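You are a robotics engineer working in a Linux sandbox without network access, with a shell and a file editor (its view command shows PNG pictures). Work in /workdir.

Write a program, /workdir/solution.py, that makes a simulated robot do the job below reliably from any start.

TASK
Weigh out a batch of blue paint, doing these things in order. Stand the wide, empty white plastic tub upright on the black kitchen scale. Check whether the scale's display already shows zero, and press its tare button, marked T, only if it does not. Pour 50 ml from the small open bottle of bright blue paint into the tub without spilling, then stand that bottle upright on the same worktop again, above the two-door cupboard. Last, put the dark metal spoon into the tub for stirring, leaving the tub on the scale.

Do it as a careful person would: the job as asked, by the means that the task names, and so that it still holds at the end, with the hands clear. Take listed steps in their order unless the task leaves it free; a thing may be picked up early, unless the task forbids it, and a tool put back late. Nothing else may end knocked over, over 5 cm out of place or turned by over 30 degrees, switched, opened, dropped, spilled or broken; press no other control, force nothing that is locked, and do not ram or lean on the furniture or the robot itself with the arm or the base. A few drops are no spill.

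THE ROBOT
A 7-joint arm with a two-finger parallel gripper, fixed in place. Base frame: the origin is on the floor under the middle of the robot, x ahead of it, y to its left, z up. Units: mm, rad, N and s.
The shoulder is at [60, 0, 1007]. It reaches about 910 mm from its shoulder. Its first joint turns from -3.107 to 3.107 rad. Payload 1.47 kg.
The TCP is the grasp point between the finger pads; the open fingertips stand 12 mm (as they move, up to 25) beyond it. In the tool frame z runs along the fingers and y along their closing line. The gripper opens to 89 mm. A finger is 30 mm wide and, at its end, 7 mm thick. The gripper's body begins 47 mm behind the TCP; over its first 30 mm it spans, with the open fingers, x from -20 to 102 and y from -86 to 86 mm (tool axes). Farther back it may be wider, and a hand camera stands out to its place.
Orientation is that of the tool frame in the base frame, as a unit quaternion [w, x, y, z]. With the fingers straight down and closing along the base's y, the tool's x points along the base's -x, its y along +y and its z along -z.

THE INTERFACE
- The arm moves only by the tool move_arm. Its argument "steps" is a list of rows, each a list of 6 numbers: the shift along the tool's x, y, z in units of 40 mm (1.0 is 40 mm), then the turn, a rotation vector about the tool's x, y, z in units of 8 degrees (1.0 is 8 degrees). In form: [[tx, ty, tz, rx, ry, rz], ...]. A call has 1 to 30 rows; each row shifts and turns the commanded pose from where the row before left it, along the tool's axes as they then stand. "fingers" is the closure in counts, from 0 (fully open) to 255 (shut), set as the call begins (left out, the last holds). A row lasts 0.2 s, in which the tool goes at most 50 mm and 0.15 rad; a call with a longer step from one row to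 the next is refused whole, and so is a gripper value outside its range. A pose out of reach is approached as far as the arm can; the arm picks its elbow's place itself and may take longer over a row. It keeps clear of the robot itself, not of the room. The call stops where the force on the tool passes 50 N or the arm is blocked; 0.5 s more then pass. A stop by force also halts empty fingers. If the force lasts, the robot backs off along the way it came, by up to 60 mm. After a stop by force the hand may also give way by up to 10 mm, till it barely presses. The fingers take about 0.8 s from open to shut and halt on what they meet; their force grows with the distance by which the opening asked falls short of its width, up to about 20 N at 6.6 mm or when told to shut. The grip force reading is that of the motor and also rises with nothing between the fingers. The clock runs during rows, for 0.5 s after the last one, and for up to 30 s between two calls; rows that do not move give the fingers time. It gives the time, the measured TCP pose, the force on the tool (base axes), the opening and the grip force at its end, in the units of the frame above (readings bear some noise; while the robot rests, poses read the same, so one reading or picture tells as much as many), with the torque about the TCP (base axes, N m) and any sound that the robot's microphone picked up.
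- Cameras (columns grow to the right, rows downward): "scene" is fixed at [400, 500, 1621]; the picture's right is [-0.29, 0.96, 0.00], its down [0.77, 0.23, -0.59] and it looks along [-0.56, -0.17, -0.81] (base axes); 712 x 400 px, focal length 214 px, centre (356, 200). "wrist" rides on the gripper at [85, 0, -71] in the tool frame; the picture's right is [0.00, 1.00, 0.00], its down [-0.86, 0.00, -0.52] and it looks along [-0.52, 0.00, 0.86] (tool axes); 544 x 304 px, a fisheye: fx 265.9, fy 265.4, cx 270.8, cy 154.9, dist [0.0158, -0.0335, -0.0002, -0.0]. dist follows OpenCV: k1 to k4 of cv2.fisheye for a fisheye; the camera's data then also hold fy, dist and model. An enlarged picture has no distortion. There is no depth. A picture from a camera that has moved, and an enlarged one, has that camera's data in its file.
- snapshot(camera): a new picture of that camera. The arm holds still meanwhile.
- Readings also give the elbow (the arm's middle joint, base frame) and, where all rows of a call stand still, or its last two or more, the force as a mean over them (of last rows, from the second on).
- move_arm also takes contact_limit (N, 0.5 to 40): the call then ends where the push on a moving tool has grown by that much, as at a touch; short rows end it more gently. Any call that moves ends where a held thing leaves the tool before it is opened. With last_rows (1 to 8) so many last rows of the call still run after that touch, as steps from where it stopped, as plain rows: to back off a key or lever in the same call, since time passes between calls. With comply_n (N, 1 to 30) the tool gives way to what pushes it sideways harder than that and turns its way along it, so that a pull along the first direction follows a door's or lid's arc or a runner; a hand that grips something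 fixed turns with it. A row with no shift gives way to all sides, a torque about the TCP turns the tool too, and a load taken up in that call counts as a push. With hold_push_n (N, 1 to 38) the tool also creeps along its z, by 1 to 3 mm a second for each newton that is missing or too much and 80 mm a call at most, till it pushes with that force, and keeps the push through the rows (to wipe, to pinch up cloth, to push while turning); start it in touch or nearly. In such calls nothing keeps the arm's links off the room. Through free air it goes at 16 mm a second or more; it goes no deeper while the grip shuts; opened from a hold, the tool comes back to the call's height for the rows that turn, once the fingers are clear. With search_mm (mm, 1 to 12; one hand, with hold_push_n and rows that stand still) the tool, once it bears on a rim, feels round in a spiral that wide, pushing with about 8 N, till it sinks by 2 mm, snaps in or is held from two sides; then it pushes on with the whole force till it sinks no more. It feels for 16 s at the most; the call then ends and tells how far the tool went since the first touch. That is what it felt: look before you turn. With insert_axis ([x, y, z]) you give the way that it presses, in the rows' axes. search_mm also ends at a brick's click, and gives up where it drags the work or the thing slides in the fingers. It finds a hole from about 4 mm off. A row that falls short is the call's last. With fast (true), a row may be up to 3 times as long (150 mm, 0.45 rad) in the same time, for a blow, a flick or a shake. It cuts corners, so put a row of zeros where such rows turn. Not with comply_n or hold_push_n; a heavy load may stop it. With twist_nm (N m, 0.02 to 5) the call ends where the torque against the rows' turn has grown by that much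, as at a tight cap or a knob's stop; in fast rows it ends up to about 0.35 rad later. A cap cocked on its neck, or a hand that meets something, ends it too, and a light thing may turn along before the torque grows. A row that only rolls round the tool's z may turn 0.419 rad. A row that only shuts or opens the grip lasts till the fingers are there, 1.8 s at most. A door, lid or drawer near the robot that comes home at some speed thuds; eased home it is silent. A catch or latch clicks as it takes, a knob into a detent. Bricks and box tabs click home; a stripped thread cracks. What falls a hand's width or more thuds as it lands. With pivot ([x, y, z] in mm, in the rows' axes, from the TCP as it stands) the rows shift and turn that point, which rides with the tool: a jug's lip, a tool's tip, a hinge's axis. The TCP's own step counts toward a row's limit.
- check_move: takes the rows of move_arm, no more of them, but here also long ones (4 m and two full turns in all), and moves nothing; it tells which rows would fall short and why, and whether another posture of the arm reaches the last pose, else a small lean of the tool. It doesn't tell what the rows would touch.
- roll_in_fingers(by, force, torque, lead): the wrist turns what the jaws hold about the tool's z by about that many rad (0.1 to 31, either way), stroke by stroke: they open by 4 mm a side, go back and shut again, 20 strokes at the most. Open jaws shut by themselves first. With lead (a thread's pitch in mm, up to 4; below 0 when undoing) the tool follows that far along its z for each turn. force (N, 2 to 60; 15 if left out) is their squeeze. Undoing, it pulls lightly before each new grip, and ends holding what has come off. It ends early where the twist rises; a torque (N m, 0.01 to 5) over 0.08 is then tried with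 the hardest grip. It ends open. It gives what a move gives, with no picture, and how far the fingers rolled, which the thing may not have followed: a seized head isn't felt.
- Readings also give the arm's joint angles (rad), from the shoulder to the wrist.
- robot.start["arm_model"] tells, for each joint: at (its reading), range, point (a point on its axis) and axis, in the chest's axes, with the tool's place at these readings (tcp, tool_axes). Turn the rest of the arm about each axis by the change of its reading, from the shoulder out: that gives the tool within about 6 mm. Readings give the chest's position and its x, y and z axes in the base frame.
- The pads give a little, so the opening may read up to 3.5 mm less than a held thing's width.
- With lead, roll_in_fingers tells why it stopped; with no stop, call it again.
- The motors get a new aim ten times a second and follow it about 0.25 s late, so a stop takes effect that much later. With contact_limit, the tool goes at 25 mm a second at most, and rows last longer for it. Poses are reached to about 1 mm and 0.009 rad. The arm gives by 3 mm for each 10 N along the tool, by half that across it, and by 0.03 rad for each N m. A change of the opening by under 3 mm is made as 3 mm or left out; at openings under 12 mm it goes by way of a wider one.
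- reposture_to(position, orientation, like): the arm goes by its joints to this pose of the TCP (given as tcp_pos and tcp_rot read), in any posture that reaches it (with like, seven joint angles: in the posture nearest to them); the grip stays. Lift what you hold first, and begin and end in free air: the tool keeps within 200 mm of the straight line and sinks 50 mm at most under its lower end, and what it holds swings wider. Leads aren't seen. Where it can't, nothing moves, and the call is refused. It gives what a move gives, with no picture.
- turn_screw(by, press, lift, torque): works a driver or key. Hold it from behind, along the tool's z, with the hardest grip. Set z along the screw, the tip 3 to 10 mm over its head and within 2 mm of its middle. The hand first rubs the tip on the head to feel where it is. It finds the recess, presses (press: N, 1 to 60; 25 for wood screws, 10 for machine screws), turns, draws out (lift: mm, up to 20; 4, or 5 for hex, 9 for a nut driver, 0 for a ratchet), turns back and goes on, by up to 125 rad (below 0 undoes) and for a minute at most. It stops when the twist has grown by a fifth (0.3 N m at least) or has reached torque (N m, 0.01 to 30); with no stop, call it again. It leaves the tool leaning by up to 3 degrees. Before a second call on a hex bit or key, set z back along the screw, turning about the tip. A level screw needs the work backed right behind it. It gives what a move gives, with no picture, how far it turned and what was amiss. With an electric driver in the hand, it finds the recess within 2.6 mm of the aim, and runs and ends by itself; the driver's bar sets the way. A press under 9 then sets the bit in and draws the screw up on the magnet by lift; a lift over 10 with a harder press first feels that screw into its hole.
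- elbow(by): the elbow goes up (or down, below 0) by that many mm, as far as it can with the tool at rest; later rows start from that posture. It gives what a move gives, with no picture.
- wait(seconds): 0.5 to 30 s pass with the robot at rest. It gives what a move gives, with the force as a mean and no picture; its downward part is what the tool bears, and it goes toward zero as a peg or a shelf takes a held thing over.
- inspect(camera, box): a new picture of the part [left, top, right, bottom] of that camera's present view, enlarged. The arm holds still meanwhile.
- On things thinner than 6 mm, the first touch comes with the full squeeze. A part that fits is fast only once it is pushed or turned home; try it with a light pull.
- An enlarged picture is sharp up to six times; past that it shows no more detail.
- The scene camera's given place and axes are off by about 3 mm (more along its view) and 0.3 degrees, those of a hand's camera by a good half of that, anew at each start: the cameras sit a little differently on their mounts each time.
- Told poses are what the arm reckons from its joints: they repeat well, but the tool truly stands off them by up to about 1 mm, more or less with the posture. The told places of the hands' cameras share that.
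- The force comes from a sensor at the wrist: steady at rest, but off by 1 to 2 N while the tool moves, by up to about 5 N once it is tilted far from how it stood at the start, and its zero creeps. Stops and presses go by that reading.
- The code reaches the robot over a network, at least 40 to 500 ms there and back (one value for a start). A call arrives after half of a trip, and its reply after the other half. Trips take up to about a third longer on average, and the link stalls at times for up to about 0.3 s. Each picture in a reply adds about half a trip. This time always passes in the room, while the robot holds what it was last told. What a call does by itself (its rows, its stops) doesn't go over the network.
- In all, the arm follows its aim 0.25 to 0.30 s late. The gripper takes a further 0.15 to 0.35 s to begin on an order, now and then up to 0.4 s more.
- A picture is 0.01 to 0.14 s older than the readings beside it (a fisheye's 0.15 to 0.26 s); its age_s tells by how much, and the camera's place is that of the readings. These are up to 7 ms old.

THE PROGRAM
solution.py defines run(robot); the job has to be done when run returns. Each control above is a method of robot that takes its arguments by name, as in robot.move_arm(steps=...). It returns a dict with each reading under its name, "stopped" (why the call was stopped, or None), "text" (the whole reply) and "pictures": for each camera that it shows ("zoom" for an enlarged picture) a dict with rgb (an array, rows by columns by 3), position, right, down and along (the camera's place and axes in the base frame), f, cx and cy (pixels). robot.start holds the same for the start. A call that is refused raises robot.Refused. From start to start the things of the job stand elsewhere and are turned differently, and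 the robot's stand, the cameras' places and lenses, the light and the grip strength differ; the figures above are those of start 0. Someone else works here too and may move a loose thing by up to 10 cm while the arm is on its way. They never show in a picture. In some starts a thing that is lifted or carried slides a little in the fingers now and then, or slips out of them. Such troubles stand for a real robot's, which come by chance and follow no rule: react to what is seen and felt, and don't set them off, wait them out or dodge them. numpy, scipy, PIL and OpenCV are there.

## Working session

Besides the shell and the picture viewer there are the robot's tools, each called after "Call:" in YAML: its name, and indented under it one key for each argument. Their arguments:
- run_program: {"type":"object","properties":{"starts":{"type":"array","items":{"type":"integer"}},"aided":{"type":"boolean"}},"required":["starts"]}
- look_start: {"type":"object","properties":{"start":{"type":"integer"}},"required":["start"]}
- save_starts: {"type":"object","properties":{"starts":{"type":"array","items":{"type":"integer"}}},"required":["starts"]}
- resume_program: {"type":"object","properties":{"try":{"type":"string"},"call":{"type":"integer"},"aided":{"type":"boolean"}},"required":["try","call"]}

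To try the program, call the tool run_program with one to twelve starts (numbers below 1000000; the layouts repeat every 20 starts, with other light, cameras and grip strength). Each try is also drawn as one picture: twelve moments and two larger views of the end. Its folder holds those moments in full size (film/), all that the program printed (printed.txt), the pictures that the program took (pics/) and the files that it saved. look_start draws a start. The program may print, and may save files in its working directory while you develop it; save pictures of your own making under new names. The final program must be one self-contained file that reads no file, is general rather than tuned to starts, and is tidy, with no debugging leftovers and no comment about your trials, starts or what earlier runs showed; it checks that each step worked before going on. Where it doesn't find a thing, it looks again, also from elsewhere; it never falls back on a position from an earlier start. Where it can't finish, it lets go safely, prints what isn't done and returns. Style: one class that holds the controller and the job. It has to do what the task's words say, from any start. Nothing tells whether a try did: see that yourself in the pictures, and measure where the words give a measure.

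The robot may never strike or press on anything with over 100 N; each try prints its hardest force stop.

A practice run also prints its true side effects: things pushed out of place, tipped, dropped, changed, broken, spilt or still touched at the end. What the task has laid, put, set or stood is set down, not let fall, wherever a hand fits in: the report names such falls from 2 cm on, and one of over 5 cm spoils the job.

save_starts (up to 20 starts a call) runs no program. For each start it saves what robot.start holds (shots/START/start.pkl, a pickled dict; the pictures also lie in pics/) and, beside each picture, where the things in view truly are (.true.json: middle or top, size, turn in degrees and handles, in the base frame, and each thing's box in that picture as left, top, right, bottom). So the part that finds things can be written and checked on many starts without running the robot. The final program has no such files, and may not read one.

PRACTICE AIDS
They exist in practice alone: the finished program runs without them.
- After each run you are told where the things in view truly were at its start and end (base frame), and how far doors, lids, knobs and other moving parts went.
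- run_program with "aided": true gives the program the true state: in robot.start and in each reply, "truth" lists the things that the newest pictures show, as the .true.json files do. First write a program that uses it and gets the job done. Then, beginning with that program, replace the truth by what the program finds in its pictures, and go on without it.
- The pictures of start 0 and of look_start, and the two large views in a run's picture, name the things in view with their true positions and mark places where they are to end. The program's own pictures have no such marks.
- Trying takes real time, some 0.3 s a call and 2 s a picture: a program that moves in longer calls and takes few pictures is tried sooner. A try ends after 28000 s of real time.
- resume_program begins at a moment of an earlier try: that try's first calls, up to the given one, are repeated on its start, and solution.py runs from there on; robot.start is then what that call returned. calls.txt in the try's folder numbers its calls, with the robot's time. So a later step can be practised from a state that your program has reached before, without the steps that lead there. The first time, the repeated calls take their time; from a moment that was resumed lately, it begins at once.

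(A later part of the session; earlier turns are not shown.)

Call:
run_program:
  starts: [22,24,32,35,38,30]
  aided: true

```text
start 22: the program ran to its end; ended at 26 s after 24 calls; force stops 0; side effects: none; picture: runs/011_start22/film.png
truly, at the start (base frame, mm): rinse tub middle [194.0, 416.0, 930.0], turned 46.0 degrees; kitchen scale pan top [260.0, 643.0, 888.0], turned -45.0 degrees; kitchen scale tare button middle [225.0, 530.0, 889.0], slid to -0.0 (shut 0.0, open 2.0); cyan paint bottle middle [404.0, 566.0, 930.0], turned -94.0 degrees; paint cupboard worktop top [480.0, 450.0, 870.0], turned -45.0 degrees; old spoon middle [437.0, 194.0, 873.0], turned 44.0 degrees; white nozzle tip middle [544.0, 545.0, 1077.0], turned -45.0 degrees; white nozzle cap middle [544.0, 545.0, 1053.0], turned -45.0 degrees; white bottle cap middle [671.0, 503.0, 1015.0], turned -45.0 degrees; white squeeze bottle middle [544.0, 545.0, 955.0], turned -45.0 degrees; cyan bottle cap middle [707.0, 283.0, 885.0], turned 45.0 degrees; white paint bottle middle [671.0, 503.0, 945.0], turned -45.0 degrees
truly, at the end (base frame, mm): rinse tub middle [194.0, 416.0, 930.0], turned 46.0 degrees; kitchen scale pan top [260.0, 643.0, 888.0], turned -45.0 degrees; kitchen scale tare button middle [225.0, 530.0, 889.0], slid to -0.0 (shut 0.0, open 2.0); cyan paint bottle middle [404.0, 566.0, 930.0], turned -94.0 degrees; paint cupboard worktop top [480.0, 450.0, 870.0], turned -45.0 degrees; old spoon middle [437.0, 194.0, 873.0], turned 44.0 degrees
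truly, parts that move: kitchen scale tare button slides from 0 (shut) to 2 (open) mm: -0 at the start, -0 to -0 on the way, -0 at the end

start 24: the program ran to its end; ended at 23 s after 27 calls; force stops 0; side effects: none; picture: runs/011_start24/film.png
truly, at the start (base frame, mm): rinse tub middle [513.0, 181.0, 930.0], turned 116.0 degrees; kitchen scale pan top [405.0, 356.0, 888.0], turned -45.0 degrees; kitchen scale tare button middle [370.0, 244.0, 889.0], slid to -0.0 (shut 0.0, open 2.0); cyan paint bottle middle [689.0, 66.0, 930.0], turned 34.0 degrees; paint cupboard worktop top [445.0, 344.0, 870.0], turned -45.0 degrees; old spoon middle [548.0, -70.0, 873.0], turned -68.0 degrees; kitchen scale middle [392.0, 344.0, 879.0], turned -45.0 degrees; white nozzle cap middle [689.0, 259.0, 1053.0], turned -45.0 degrees
truly, at the end (base frame, mm): rinse tub middle [513.0, 181.0, 930.0], turned 116.0 degrees; kitchen scale pan top [405.0, 356.0, 888.0], turned -45.0 degrees; kitchen scale tare button middle [370.0, 244.0, 889.0], slid to -0.0 (shut 0.0, open 2.0); cyan paint bottle middle [689.0, 66.0, 930.0], turned 34.0 degrees; paint cupboard worktop top [445.0, 344.0, 870.0], turned -45.0 degrees; old spoon middle [548.0, -70.0, 873.0], turned -68.0 degrees; kitchen scale middle [392.0, 344.0, 879.0], turned -45.0 degrees
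truly, parts that move: kitchen scale tare button slides from 0 (shut) to 2 (open) mm: -0 at the start, -0 to -0 on the way, -0 at the end

start 32: the program crashed; ended at 0 s after 1 calls; force stops 0; side effects: none; picture: runs/011_start32/film.png
truly, at the start (base frame, mm): rinse tub middle [412.0, -203.0, 930.0], turned -122.0 degrees; kitchen scale pan top [538.0, 17.0, 888.0], turned -90.0 degrees; kitchen scale tare button middle [434.0, -38.0, 889.0], slid to -0.0 (shut 0.0, open 2.0); cyan paint bottle middle [665.0, -178.0, 930.0], turned 17.0 degrees; paint cupboard worktop top [558.0, -21.0, 870.0], turned -90.0 degrees; old spoon middle [397.0, -409.0, 872.0], turned -118.0 degrees
truly, at the end (base frame, mm): rinse tub middle [412.0, -203.0, 930.0], turned -122.0 degrees; kitchen scale pan top [538.0, 17.0, 888.0], turned -90.0 degrees; kitchen scale tare button middle [434.0, -38.0, 889.0], slid to -0.0 (shut 0.0, open 2.0); cyan paint bottle middle [665.0, -178.0, 930.0], turned 17.0 degrees; paint cupboard worktop top [558.0, -21.0, 870.0], turned -90.0 degrees; old spoon middle [397.0, -409.0, 872.0], turned -118.0 degrees
truly, parts that move: kitchen scale tare button slides from 0 (shut) to 2 (open) mm: -0 at the start, -0 to -0 on the way, -0 at the end
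Traceback (most recent call last):
  File "<string>", line 7, in run
  File "solution.py", line 396, in go_to_station
    reply = self.note(self.robot.reposture_to(
                      ~~~~~~~~~~~~~~~~~~~~~~~^
Refused: it found no way there; nothing moved

start 35: the program ran to its end; ended at 28 s after 30 calls; force stops 0; side effects: none; picture: runs/011_start35/film.png
truly, at the start (base frame, mm): rinse tub middle [307.0, 393.0, 930.0], turned 124.0 degrees; kitchen scale pan top [194.0, 638.0, 888.0], turned -45.0 degrees; kitchen scale tare button middle [159.0, 525.0, 889.0], slid to -0.0 (shut 0.0, open 2.0); cyan paint bottle middle [364.0, 575.0, 930.0], turned 90.0 degrees; paint cupboard worktop top [445.0, 415.0, 870.0], turned -45.0 degrees; old spoon middle [473.0, 158.0, 873.0], turned -130.0 degrees
truly, at the end (base frame, mm): rinse tub middle [307.0, 393.0, 930.0], turned 124.0 degrees; kitchen scale pan top [194.0, 638.0, 888.0], turned -45.0 degrees; kitchen scale tare button middle [159.0, 525.0, 889.0], slid to -0.0 (shut 0.0, open 2.0); cyan paint bottle middle [364.0, 575.0, 930.0], turned 90.0 degrees; paint cupboard worktop top [445.0, 415.0, 870.0], turned -45.0 degrees; old spoon middle [473.0, 158.0, 873.0], turned -130.0 degrees
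truly, parts that move: kitchen scale tare button slides from 0 (shut) to 2 (open) mm: -0 at the start, -0 to -0 on the way, -0 at the end

start 38: the program ran to its end; ended at 24 s after 27 calls; force stops 0; side effects: none; picture: runs/011_start38/film.png
truly, at the start (base frame, mm): rinse tub middle [443.0, 267.0, 930.0], turned 53.0 degrees; kitchen scale pan top [363.0, 469.0, 888.0], turned -45.0 degrees; kitchen scale tare button middle [328.0, 356.0, 889.0], slid to -0.0 (shut 0.0, open 2.0); cyan paint bottle middle [523.0, 417.0, 930.0], turned -103.0 degrees; paint cupboard worktop top [410.0, 450.0, 870.0], turned -45.0 degrees; old spoon middle [526.0, 47.0, 873.0], turned -175.0 degrees
truly, at the end (base frame, mm): rinse tub middle [443.0, 267.0, 930.0], turned 53.0 degrees; kitchen scale pan top [363.0, 469.0, 888.0], turned -45.0 degrees; kitchen scale tare button middle [328.0, 356.0, 889.0], slid to -0.0 (shut 0.0, open 2.0); cyan paint bottle middle [523.0, 417.0, 930.0], turned -103.0 degrees; paint cupboard worktop top [410.0, 450.0, 870.0], turned -45.0 degrees; old spoon middle [526.0, 47.0, 873.0], turned -175.0 degrees; kitchen scale middle [350.0, 456.0, 879.0], turned -45.0 degrees
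truly, parts that move: kitchen scale tare button slides from 0 (shut) to 2 (open) mm: -0 at the start, -0 to -0 on the way, -0 at the end

start 30: the program ran to its end; ended at 22 s after 27 calls; force stops 0; side effects: none; picture: runs/011_start30/film.png
truly, at the start (base frame, mm): rinse tub middle [316.0, 450.0, 930.0], turned -40.0 degrees; kitchen scale pan top [215.0, 687.0, 888.0], turned -45.0 degrees; kitchen scale tare button middle [180.0, 575.0, 889.0], slid to -0.0 (shut 0.0, open 2.0); cyan paint bottle middle [498.0, 221.0, 930.0], turned -159.0 degrees; paint cupboard worktop top [480.0, 450.0, 870.0], turned -45.0 degrees; old spoon middle [192.0, 358.0, 873.0], turned -38.0 degrees; white nozzle cap middle [499.0, 590.0, 1053.0], turned -45.0 degrees
truly, at the end (base frame, mm): rinse tub middle [316.0, 450.0, 930.0], turned -40.0 degrees; kitchen scale pan top [215.0, 687.0, 888.0], turned -45.0 degrees; kitchen scale tare button middle [180.0, 575.0, 889.0], slid to -0.0 (shut 0.0, open 2.0); cyan paint bottle middle [498.0, 221.0, 930.0], turned -159.0 degrees; paint cupboard worktop top [480.0, 450.0, 870.0], turned -45.0 degrees; old spoon middle [192.0, 358.0, 873.0], turned -38.0 degrees
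truly, parts that move: kitchen scale tare button slides from 0 (shut) to 2 (open) mm: -0 at the start, -0 to -0 on the way, -0 at the end
```

```bash
cd /workdir && ls && cat src/a_head.py && cat src/b_core.py
```

```text
job.py
pics
runs
shots
solution.py
src
start0
tools
view
"""Weigh out a batch of blue paint.

The tub goes onto the scale, the scale is tared if need be, 50 ml are poured by
its display, the bottle goes back onto the worktop and the spoon into the tub.
Lengths are in mm, angles in rad and poses in the robot's base frame.
"""
import itertools

import cv2
import numpy as np
from scipy import ndimage, optimize
from scipy.spatial.transform import Rotation

UP = np.array([0.0, 0.0, 1.0])
DEG = np.pi / 180

# The batch.
BATCH_ML = 50.0
PAINT_G_PER_ML = 1.2

# The things. Places on the scale count from the middle of its pan, to the right
# and away from its reader; places on the spoon from its middle toward the handle.
WORKTOP_Z = 870.0
TUB_HEIGHT, TUB_RIM, TUB_FOOT = 120.0, 62.0, 48.0
BOTTLE_HEIGHT, BOTTLE_BODY, BOTTLE_NECK, BOTTLE_SHOULDER = 120.0, 24.5, 20.0, 88.0
BOTTLE_WALL = 1.2
SCALE_HEIGHT, SCALE_MIDDLE, SCALE_HALF = 18.0, (0.0, -18.0), (85.0, 110.0)
DISPLAY_MIDDLE, DISPLAY_HALF = (0.0, -104.0), (30.25, 12.0)
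BUTTON_MIDDLE, BUTTON_HEIGHT = (55.0, -104.0), 3.0
SPOON_HALF, SPOON_BOWL_MIDDLE, SPOON_BOWL_HALF = 77.5, -47.0, (31.0, 19.5)
LOW_CLUTTER, TALL_CLUTTER = 45.0, 220.0

# The robot. The arm is kept inside these joint angles, where it moves predictably.
FULL_OPENING = 89.0
JOINTS_LOW = np.array([-2.8, -1.5, -1.9, 0.62, -2.6, -1.1, -2.8])
JOINTS_HIGH = np.array([2.8, 1.5, 1.9, 2.85, 2.6, 2.7, 2.8])
SURVEY_STEP = 10 * DEG


def unit(azimuth):
    """Level unit vectors."""
    return np.stack([np.cos(azimuth), np.sin(azimuth), np.zeros_like(azimuth, float)], -1)


def bearing(vector):
    return np.arctan2(vector[..., 1], vector[..., 0])


def wrap(angle):
    return (angle + np.pi) % (2 * np.pi) - np.pi


def turn(axis, angle):
    """Rotation matrices about unit axes."""
    vectors = np.asarray(axis) * np.asarray(angle, float)[..., None]
    matrices = Rotation.from_rotvec(vectors.reshape(-1, 3)).as_matrix()
    return matrices.reshape(vectors.shape + (3,))


def turn_vector(matrices):
    vectors = Rotation.from_matrix(matrices.reshape(-1, 3, 3)).as_rotvec()
    return vectors.reshape(matrices.shape[:-1])


def inverse(matrices):
    return np.swapaxes(matrices, -1, -2)


def apply(matrices, vectors):
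    return np.einsum("...ij,...j->...i", matrices, vectors)


def tool_axes(azimuth, pitch, roll=0.0):
    """The tool pointing along an azimuth and pitched down; at no roll its camera is on top."""
    return turn(UP, azimuth) @ turn([0, 1, 0], np.pi / 2 + pitch) @ turn(UP, np.pi + roll)


def combinations(*options):
    """One array for each list of options, together holding every combination."""
    return [a.ravel() for a in np.meshgrid(*options, indexing="ij")]


def blur(image, sigma):
    return cv2.GaussianBlur(np.asarray(image, np.float32), (0, 0), sigma)


class PaintJob:
    """The robot's controller, and the job that it does."""

    def __init__(self, robot):
        self.robot = robot
        self.note(robot.start)
        model = robot.start["arm_model"]
        axes = np.array(robot.start["chest axes"]).T
        chest = np.array(robot.start["chest position"])
        self.model_angles = np.array(model["at"])
        self.model_points = np.array(model["point"]) @ axes.T + chest
        self.model_axes = np.array(model["axis"]) @ axes.T
        self.model_axes /= np.linalg.norm(self.model_axes, axis=1, keepdims=True)
        self.model_tcp = axes @ model["tcp"] + chest
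        self.model_tool = Rotation.from_matrix(axes @ np.array(model["tool_axes"]).T).as_matrix()
        self.shoulder = self.model_points[0]
        lens = robot.start["pictures"]["wrist"]
        self.lens = {key: lens[key] for key in ("f", "fy", "cx", "cy", "dist", "model") if key in lens}
        self.lens_size = lens["rgb"].shape[1::-1]
        self.lens_place = (np.array(lens["position"]) - self.p) @ self.R
        self.lens_axes = {key: np.array(lens[key]) @ self.R for key in ("right", "down", "along")}
        self.first_azimuth = self.azimuth_of(self.p)
        self.tint = np.ones(3, np.float32)
        self.things = {}
        self.clutter = None
        self.load = None

    # ------------------------------------------------------------------ the arm

    def note(self, reply):
        """Keeps the readings of a reply."""
        self.p = np.array(reply["tcp_pos"], float)
        self.R = Rotation.from_quat(np.roll(reply["tcp_rot"], -1)).as_matrix()
        self.q = np.array(reply["joint angles"], float)
        self.opening = reply["opening"]
        self.time = reply["time"]
        return reply

    def azimuth_of(self, point):
        return bearing(point - self.shoulder)

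    def forward(self, q):
        """For rows of joint angles: TCP, tool axes, and each joint's point and axis."""
        R = np.broadcast_to(np.eye(3), (len(q), 3, 3))
        shift = np.zeros((len(q), 3))
        points, axes = np.empty((2, len(q), 7, 3))
        for joint, (point, axis) in enumerate(zip(self.model_points, self.model_axes)):
            points[:, joint], axes[:, joint] = R @ point + shift, R @ axis
            angle = (q[:, joint] - self.model_angles[joint])[:, None, None]
            cross = np.cross(np.eye(3), axis)
            R = R @ (np.eye(3) + np.sin(angle) * cross + (1 - np.cos(angle)) * (cross @ cross))
            shift = points[:, joint] - R @ point
        return R @ self.model_tcp + shift, R @ self.model_tool, points, axes

    def solve(self, q, p, R, rounds=3):
        """The joint angles nearest to q at the poses, and how far these are still missed."""
        lever = 300.0
        for _ in range(rounds):
            tcp, tool, points, axes = self.forward(q)
            error = np.c_[(p - tcp) / lever, turn_vector(R @ inverse(tool))]
            rates = np.concatenate([np.cross(axes, tcp[:, None] - points) / lever, axes], 2)
            pull = np.linalg.solve(inverse(rates) @ rates + 1e-3 * np.eye(6), error[..., None])
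            q = q + (rates @ pull)[..., 0]
        return q, np.linalg.norm(error, axis=1) * lever

    def rehearse(self, p, R, q=None):
        """Joint angles along paths (path, pose, ...), and each path's least room in the joints."""
        q = np.array(np.broadcast_to(self.q if q is None else q, (len(p), 7)))
        low = np.minimum(JOINTS_LOW, q - 0.02)
        high = np.maximum(JOINTS_HIGH, q + 0.02)
        joints = np.zeros(p.shape[:2] + (7,))
        room = np.full(len(p), 0.4)
        for i in range(p.shape[1]):
            alive = np.flatnonzero(room > 0)
            if len(alive):
                new, missed = self.solve(q[alive], p[alive, i], R[alive, i])
                lost = (missed > 2) | (np.abs(new - q[alive]).max(1) > 0.5)
                spare = np.minimum(new - low[alive], high[alive] - new).min(1)
                room[alive] = np.where(lost, -1, np.minimum(room[alive], spare))
                q[alive] = new
            joints[:, i] = q
        return joints, room

    def path(self, *poses, winding=0):
        """Paths of short steps through poses, each of which may be a batch of choices.

        They curve round the shoulder, and turn about the vertical by the short way,
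        or by the long way in the legs where winding is set.
        """
        count = max(len(np.reshape(part, (-1,) + tail)) for pose in poses
                    for part, tail in zip(pose, ((3,), (3, 3))))
        poses = [(np.broadcast_to(p, (count, 3)), np.broadcast_to(R, (count, 3, 3))) for p, R in poses]
        winding = np.broadcast_to(winding, (count, len(poses) - 1))
        places, axes = [poses[0][0][:, None]], [poses[0][1][:, None]]
        for leg, ((p0, R0), (p1, R1)) in enumerate(zip(poses, poses[1:])):
            change = R1 @ inverse(R0)
            quaternion = Rotation.from_matrix(change).as_quat()
            yaw = wrap(2 * np.arctan2(quaternion[:, 2], quaternion[:, 3]))
            swing = turn_vector(turn(UP, -yaw) @ change)
            yaw = yaw - winding[:, leg] * 2 * np.pi * np.sign(yaw)
            length = np.linalg.norm(p1 - p0, axis=1)
            steps = max(length.max() / 22, (np.abs(yaw) + np.linalg.norm(swing, axis=1)).max() / 0.16)
            t = np.linspace(0, 1, int(steps) + 2)[1:]
            line = p0[:, None] + (p1 - p0)[:, None] * t[:, None]
            r0, r1 = (np.linalg.norm((p - self.shoulder)[:, :2], axis=1)[:, None] for p in (p0, p1))
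            a0, a1 = self.azimuth_of(p0)[:, None], self.azimuth_of(p1)[:, None]
            arc = self.shoulder + unit(a0 + wrap(a1 - a0) * t) * (r0 + (r1 - r0) * t)[..., None]
            line[..., :2] = np.where((length > 150)[:, None, None], arc[..., :2], line[..., :2])
            places.append(line)
            axes.append(turn(UP, yaw[:, None] * t) @ turn(swing[:, None], t) @ R0[:, None])
        return np.concatenate(places, 1), np.concatenate(axes, 1)

    # ------------------------------------------------------------------ keeping clear

    @staticmethod
    def fingertip(opening):
        """How far the fingertips stand beyond the TCP."""
        return 23.5 - 11.5 * (opening / FULL_OPENING) ** 2

    @staticmethod
    def counts(opening):
        return int(np.clip(round(255 * (1 - opening / FULL_OPENING)), 0, 255))

    def finger_boxes(self, opening):
        """Pads, knuckles and outer links as (low corner, high corner) in the tool's axes."""
        tip, y = self.fingertip(opening), opening / 2
        one = np.array([[(-15, y, tip - 38), (15, y + 9, tip)],
                        [(-13, y - 4, -47), (13, y + 19, tip - 36)],
                        [(-8, y, -80), (8, y + 41, -40)]])
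        return np.concatenate([one, one * [1, -1, 1]])

    @staticmethod
    def box_points(boxes, spacing=24):
        points = []
        for low, high in np.asarray(boxes, float):
            sides = [np.linspace(a, b, int(abs(b - a) / spacing) + 2) for a, b in zip(low, high)]
            points += list(itertools.product(*sides))
        return np.array(points)

    def hand_points(self, opening, fingers=True):
        body = [[(-21, -46, -62), (21, 46, -47)], [(-29, -55, -108), (29, 55, -85)],
                [(-38, -52, -150), (38, 52, -130)], [(-58, -18, -118), (-40, 18, -78)],
                [(68, -18, -92), (102, 18, -54)], [(40, -7, -120), (60, 7, -97)]]
        moving = self.finger_boxes(opening)
        return self.box_points(np.concatenate([body, moving if fingers else moving[[2, 5]]]))

    @staticmethod
    def beside_or_above(sideways, above):
        """The distance from an upright thing, given those from its outline and its top."""
        outside = np.hypot(np.maximum(sideways, 0), np.maximum(above, 0))
        return outside + np.minimum(np.maximum(sideways, above), 0)

    def distance(self, points, skip=()):
        """How far points are from the worktop and what stands on it, bar the skipped things."""
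        height = points[..., 2] - WORKTOP_Z
        nearest = np.full(height.shape, 200.0) if "worktop" in skip else np.minimum(height, 200.0)
        for name, (place, yaw) in self.things.items():
            if name in skip or name == "spoon":
                continue
            x, y, z = (points[..., i] - place[i] for i in range(3))
            if name == "scale":
                u = x * np.cos(yaw) + y * np.sin(yaw) - SCALE_MIDDLE[0]
                v = y * np.cos(yaw) - x * np.sin(yaw) - SCALE_MIDDLE[1]
                sideways, top = np.maximum(np.abs(u) - SCALE_HALF[0], np.abs(v) - SCALE_HALF[1]), 0
            elif name == "tub":
                radius = TUB_FOOT + (TUB_RIM + 1 - TUB_FOOT) * np.clip(z / TUB_HEIGHT, 0, 1)
                sideways, top = np.hypot(x, y) - radius, TUB_HEIGHT
            else:
                sideways, top = np.hypot(x, y) - BOTTLE_BODY, BOTTLE_HEIGHT
            nearest = np.minimum(nearest, self.beside_or_above(sideways, z - top))
        if self.clutter is not None:
            for top, gaps in self.clutter["gaps"]:
                nearest = np.minimum(nearest, self.beside_or_above(self.on_map(gaps, points), height - top))
        return nearest

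    def on_map(self, layer, points):
        """The values of a layer of the worktop's map at points."""
        cell = np.rint((points[..., :2] - self.clutter["corner"]) / self.clutter["pitch"]).astype(int)
        return layer[cell[..., 1].clip(0, len(layer) - 1), cell[..., 0].clip(0, layer.shape[1] - 1)]

    def clearance(self, p, R, points, skip=()):
        """For each path, the least distance of points that ride with the tool."""
        return np.array([self.distance(points @ inverse(axes) + places[:, None], skip).min()
                         for places, axes in zip(p, R)])

    def arm_clearance(self, joints):
        """For each path, the least distance of wrist, forearm and elbow."""
        tcp, tool, points, axes = self.forward(joints.reshape(-1, 7))
        elbow, wrist = points[:, 3], points[:, 5]
        balls = [(tcp - tool[..., 2] * back, 50) for back in (170, 210, 250)]
        balls += [(wrist + axes[:, 5] * side, 50) for side in (-55, 0, 55)]
        balls += [(wrist + (elbow - wrist) * t, 70) for t in np.linspace(0.25, 1, 5)]
        gaps = np.min([self.distance(centres) - radius for centres, radius in balls], 0)
        return gaps.reshape(joints.shape[:2]).min(1)

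    def rate(self, p, R, points, skip=(), q=None):
        """For each path: its room in the joints, its least clearance and its last joint angles."""
        joints, room = self.rehearse(p, R, q)
        gap = np.full(len(p), -100.0)
        good = room > 0
        if good.any():
            gap[good] = np.minimum(self.clearance(p[good], R[good], points, skip),
                                   self.arm_clearance(joints[good]))
        return room, gap, joints[:, -1]

    def moving_points(self, opening=None):
        """The hand and what it holds, in the tool's axes."""
        hand = self.hand_points(self.opening if opening is None else opening)
        return hand if self.load is None else np.concatenate([hand, self.load["points"]])

    def route(self, p, R, opening=None, skip=(), start=None, margin=25.0):
        """A clear path to a pose as (places, axes, last joint angles), or None.

        Ways that rise, swerve or turn the long way round are tried beside the direct one.
        """
        p0, R0, q0 = start or (self.p, self.R, self.q)
        points = self.moving_points(opening)
        ends = min(self.clearance(a[None, None], b[None, None], points, skip)[0] for a, b in ((p0, R0), (p, R)))
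        wanted = min(margin, max(ends - 3, 2.0))
        inward = -unit(self.azimuth_of((p0 + p) / 2))
        for rises, swerves in (([0, 40], [0, 60]), ([0, 40, 90, 140, 200, 260], [-110, -55, 0, 60, 120, 190])):
            rise, swerve, long_way = combinations(rises, swerves, [0, 1])
            top = np.maximum(min(p0[2], p[2]) + rise, max(p0[2], p[2]))
            above0, above1 = (a + UP * np.minimum(top - a[2], rise)[:, None] for a in (p0, p))
            winding = np.outer(long_way, [0, 1, 0])
            places, axes = self.path((p0, R0), (above0, R0), (above1, R), (p, R), winding=winding)
            run = np.linalg.norm(np.diff(places[..., :2], axis=1, prepend=places[:, :1, :2]), axis=2).cumsum(1)
            bulge = np.sin(np.pi * run / np.maximum(run[:, -1:], 1)) * np.minimum(run[:, -1:] / 150, 1)
            places = places + inward * (swerve[:, None] * bulge)[..., None]
            room, gap, q = self.rate(places, axes, points, skip, q0)
            cost = rise + 0.6 * np.abs(swerve) + 30 * long_way - 250 * room - 2 * np.minimum(gap, 45)
            if self.load is not None:
                cost = cost + 400 * (~self.on_map(self.clutter["worktop"], places)).mean(1)
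            for i in np.argsort(cost):
                if room[i] > 0 and gap[i] >= wanted:
                    return places[i], axes[i], q[i]
        return None

    # ------------------------------------------------------------------ moving

    def rows(self, places, axes, speed, spin):
        """Rows of move_arm from the present pose along a path, at mm and rad a row."""
        places = np.concatenate([[self.p], np.reshape(places, (-1, 3))])
        axes = np.concatenate([[self.R], np.reshape(axes, (-1, 3, 3))])
        shifts, turns = np.diff(places, axis=0), turn_vector(inverse(axes[:-1]) @ axes[1:])
        lasts = np.maximum(np.linalg.norm(shifts, axis=1) / speed, np.linalg.norm(turns, axis=1) / spin)
        ends = np.r_[0, np.cumsum(lasts + 1e-9)]
        count = int(np.ceil(ends[-1]))
        pace = np.ones(count) if count < 4 else np.r_[0.35, 0.7, np.ones(count - 2), 0.7, 0.35]
        times = np.r_[0, np.cumsum(pace)] * ends[-1] / pace.sum()
        leg = np.clip(np.searchsorted(ends, times, "right") - 1, 0, len(lasts) - 1)
        part = np.clip((times - ends[leg]) / np.diff(ends)[leg], 0, 1)
        p, R = places[leg] + shifts[leg] * part[:, None], axes[leg] @ turn(turns[leg], part)
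        return np.c_[apply(inverse(R[:-1]), np.diff(p, axis=0)) / 40,
                     turn_vector(inverse(R[:-1]) @ R[1:]) / (8 * DEG)].tolist()

    def follow(self, places, axes, speed=32.0, spin=0.11, **options):
        """Moves along a path, and checks that its end was reached."""
        rows = self.rows(places, axes, speed, spin) + [[0.0] * 6]
        for first in range(0, len(rows), 30):
            reply = self.note(self.robot.move_arm(steps=rows[first:first + 30], **options))
            if reply["stopped"]:
                raise RuntimeError("the arm was stopped: " + str(reply["stopped"]))
        missed = np.linalg.norm(self.p - np.reshape(places, (-1, 3))[-1])
        twisted = np.linalg.norm(turn_vector(self.R.T @ np.reshape(axes, (-1, 3, 3))[-1]))
        if missed > 8 or twisted > 4 * DEG:
            raise RuntimeError("the arm fell short of its aim")

    def shift(self, vector, **options):
        self.follow(self.p + vector, self.R, **options)

    def feasible(self, places, axes):
        """Whether the robot itself expects to follow a path."""
        picks = np.unique(np.linspace(0, len(places) - 1, 29).round().astype(int))
        p, R = np.concatenate([[self.p], places[picks]]), np.concatenate([[self.R], axes[picks]])
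        rows = np.c_[apply(inverse(R[:-1]), np.diff(p, axis=0)) / 40,
                     turn_vector(inverse(R[:-1]) @ R[1:]) / (8 * DEG)]
        return "would fall short" not in self.robot.check_move(steps=rows.tolist())["text"]

    def touch(self, vector, force, speed=3.0, **options):
        """Moves slowly by a vector until something is felt; gives the reply if it was."""
        rows = self.rows(self.p + vector, self.R, max(speed, np.linalg.norm(vector) / 27), 0.1)
        reply = self.note(self.robot.move_arm(steps=rows, contact_limit=force, **options))
        return reply if reply["stopped"] else None

    def set_fingers(self, opening):
        self.note(self.robot.move_arm(steps=[[0.0] * 6] * 6, fingers=self.counts(opening)))

    def rest(self, seconds=0.5):
        self.note(self.robot.wait(seconds=seconds))

    def station(self, azimuth):
        """A pose high over the worktop, with the camera looking down on it."""
        place = self.shoulder + unit(np.float64(azimuth)) * 380
        place[2] = WORKTOP_Z + 360
        return place, tool_axes(azimuth, 46 * DEG)

    def go_to_station(self, azimuth):
        """Brings the empty hand to a station, with the elbow straight up."""
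        if self.p[2] < WORKTOP_Z + 300:
            here = self.azimuth_of(self.p)
            ways = (self.route(*self.station(here + side * DEG)) for side in (0, 25, -25))
            way = next((way for way in ways if way), None)
            if way:
                self.follow(*way[:2])
            else:
                self.shift(UP * (WORKTOP_Z + 300 - self.p[2]) - unit(here) * 60)
        p, R = self.station(azimuth)
        q, _ = self.solve(np.array([[wrap(azimuth), -0.8, 0, 2.25, 0, 0.95, 0]]), p, R, rounds=12)
        reply = self.note(self.robot.reposture_to(
            position=p.tolist(), orientation=np.roll(Rotation.from_matrix(R).as_quat(), 1).tolist(),
            like=q[0].tolist()))
        if reply["stopped"]:
            raise RuntimeError("the arm was stopped: " + str(reply["stopped"]))
```

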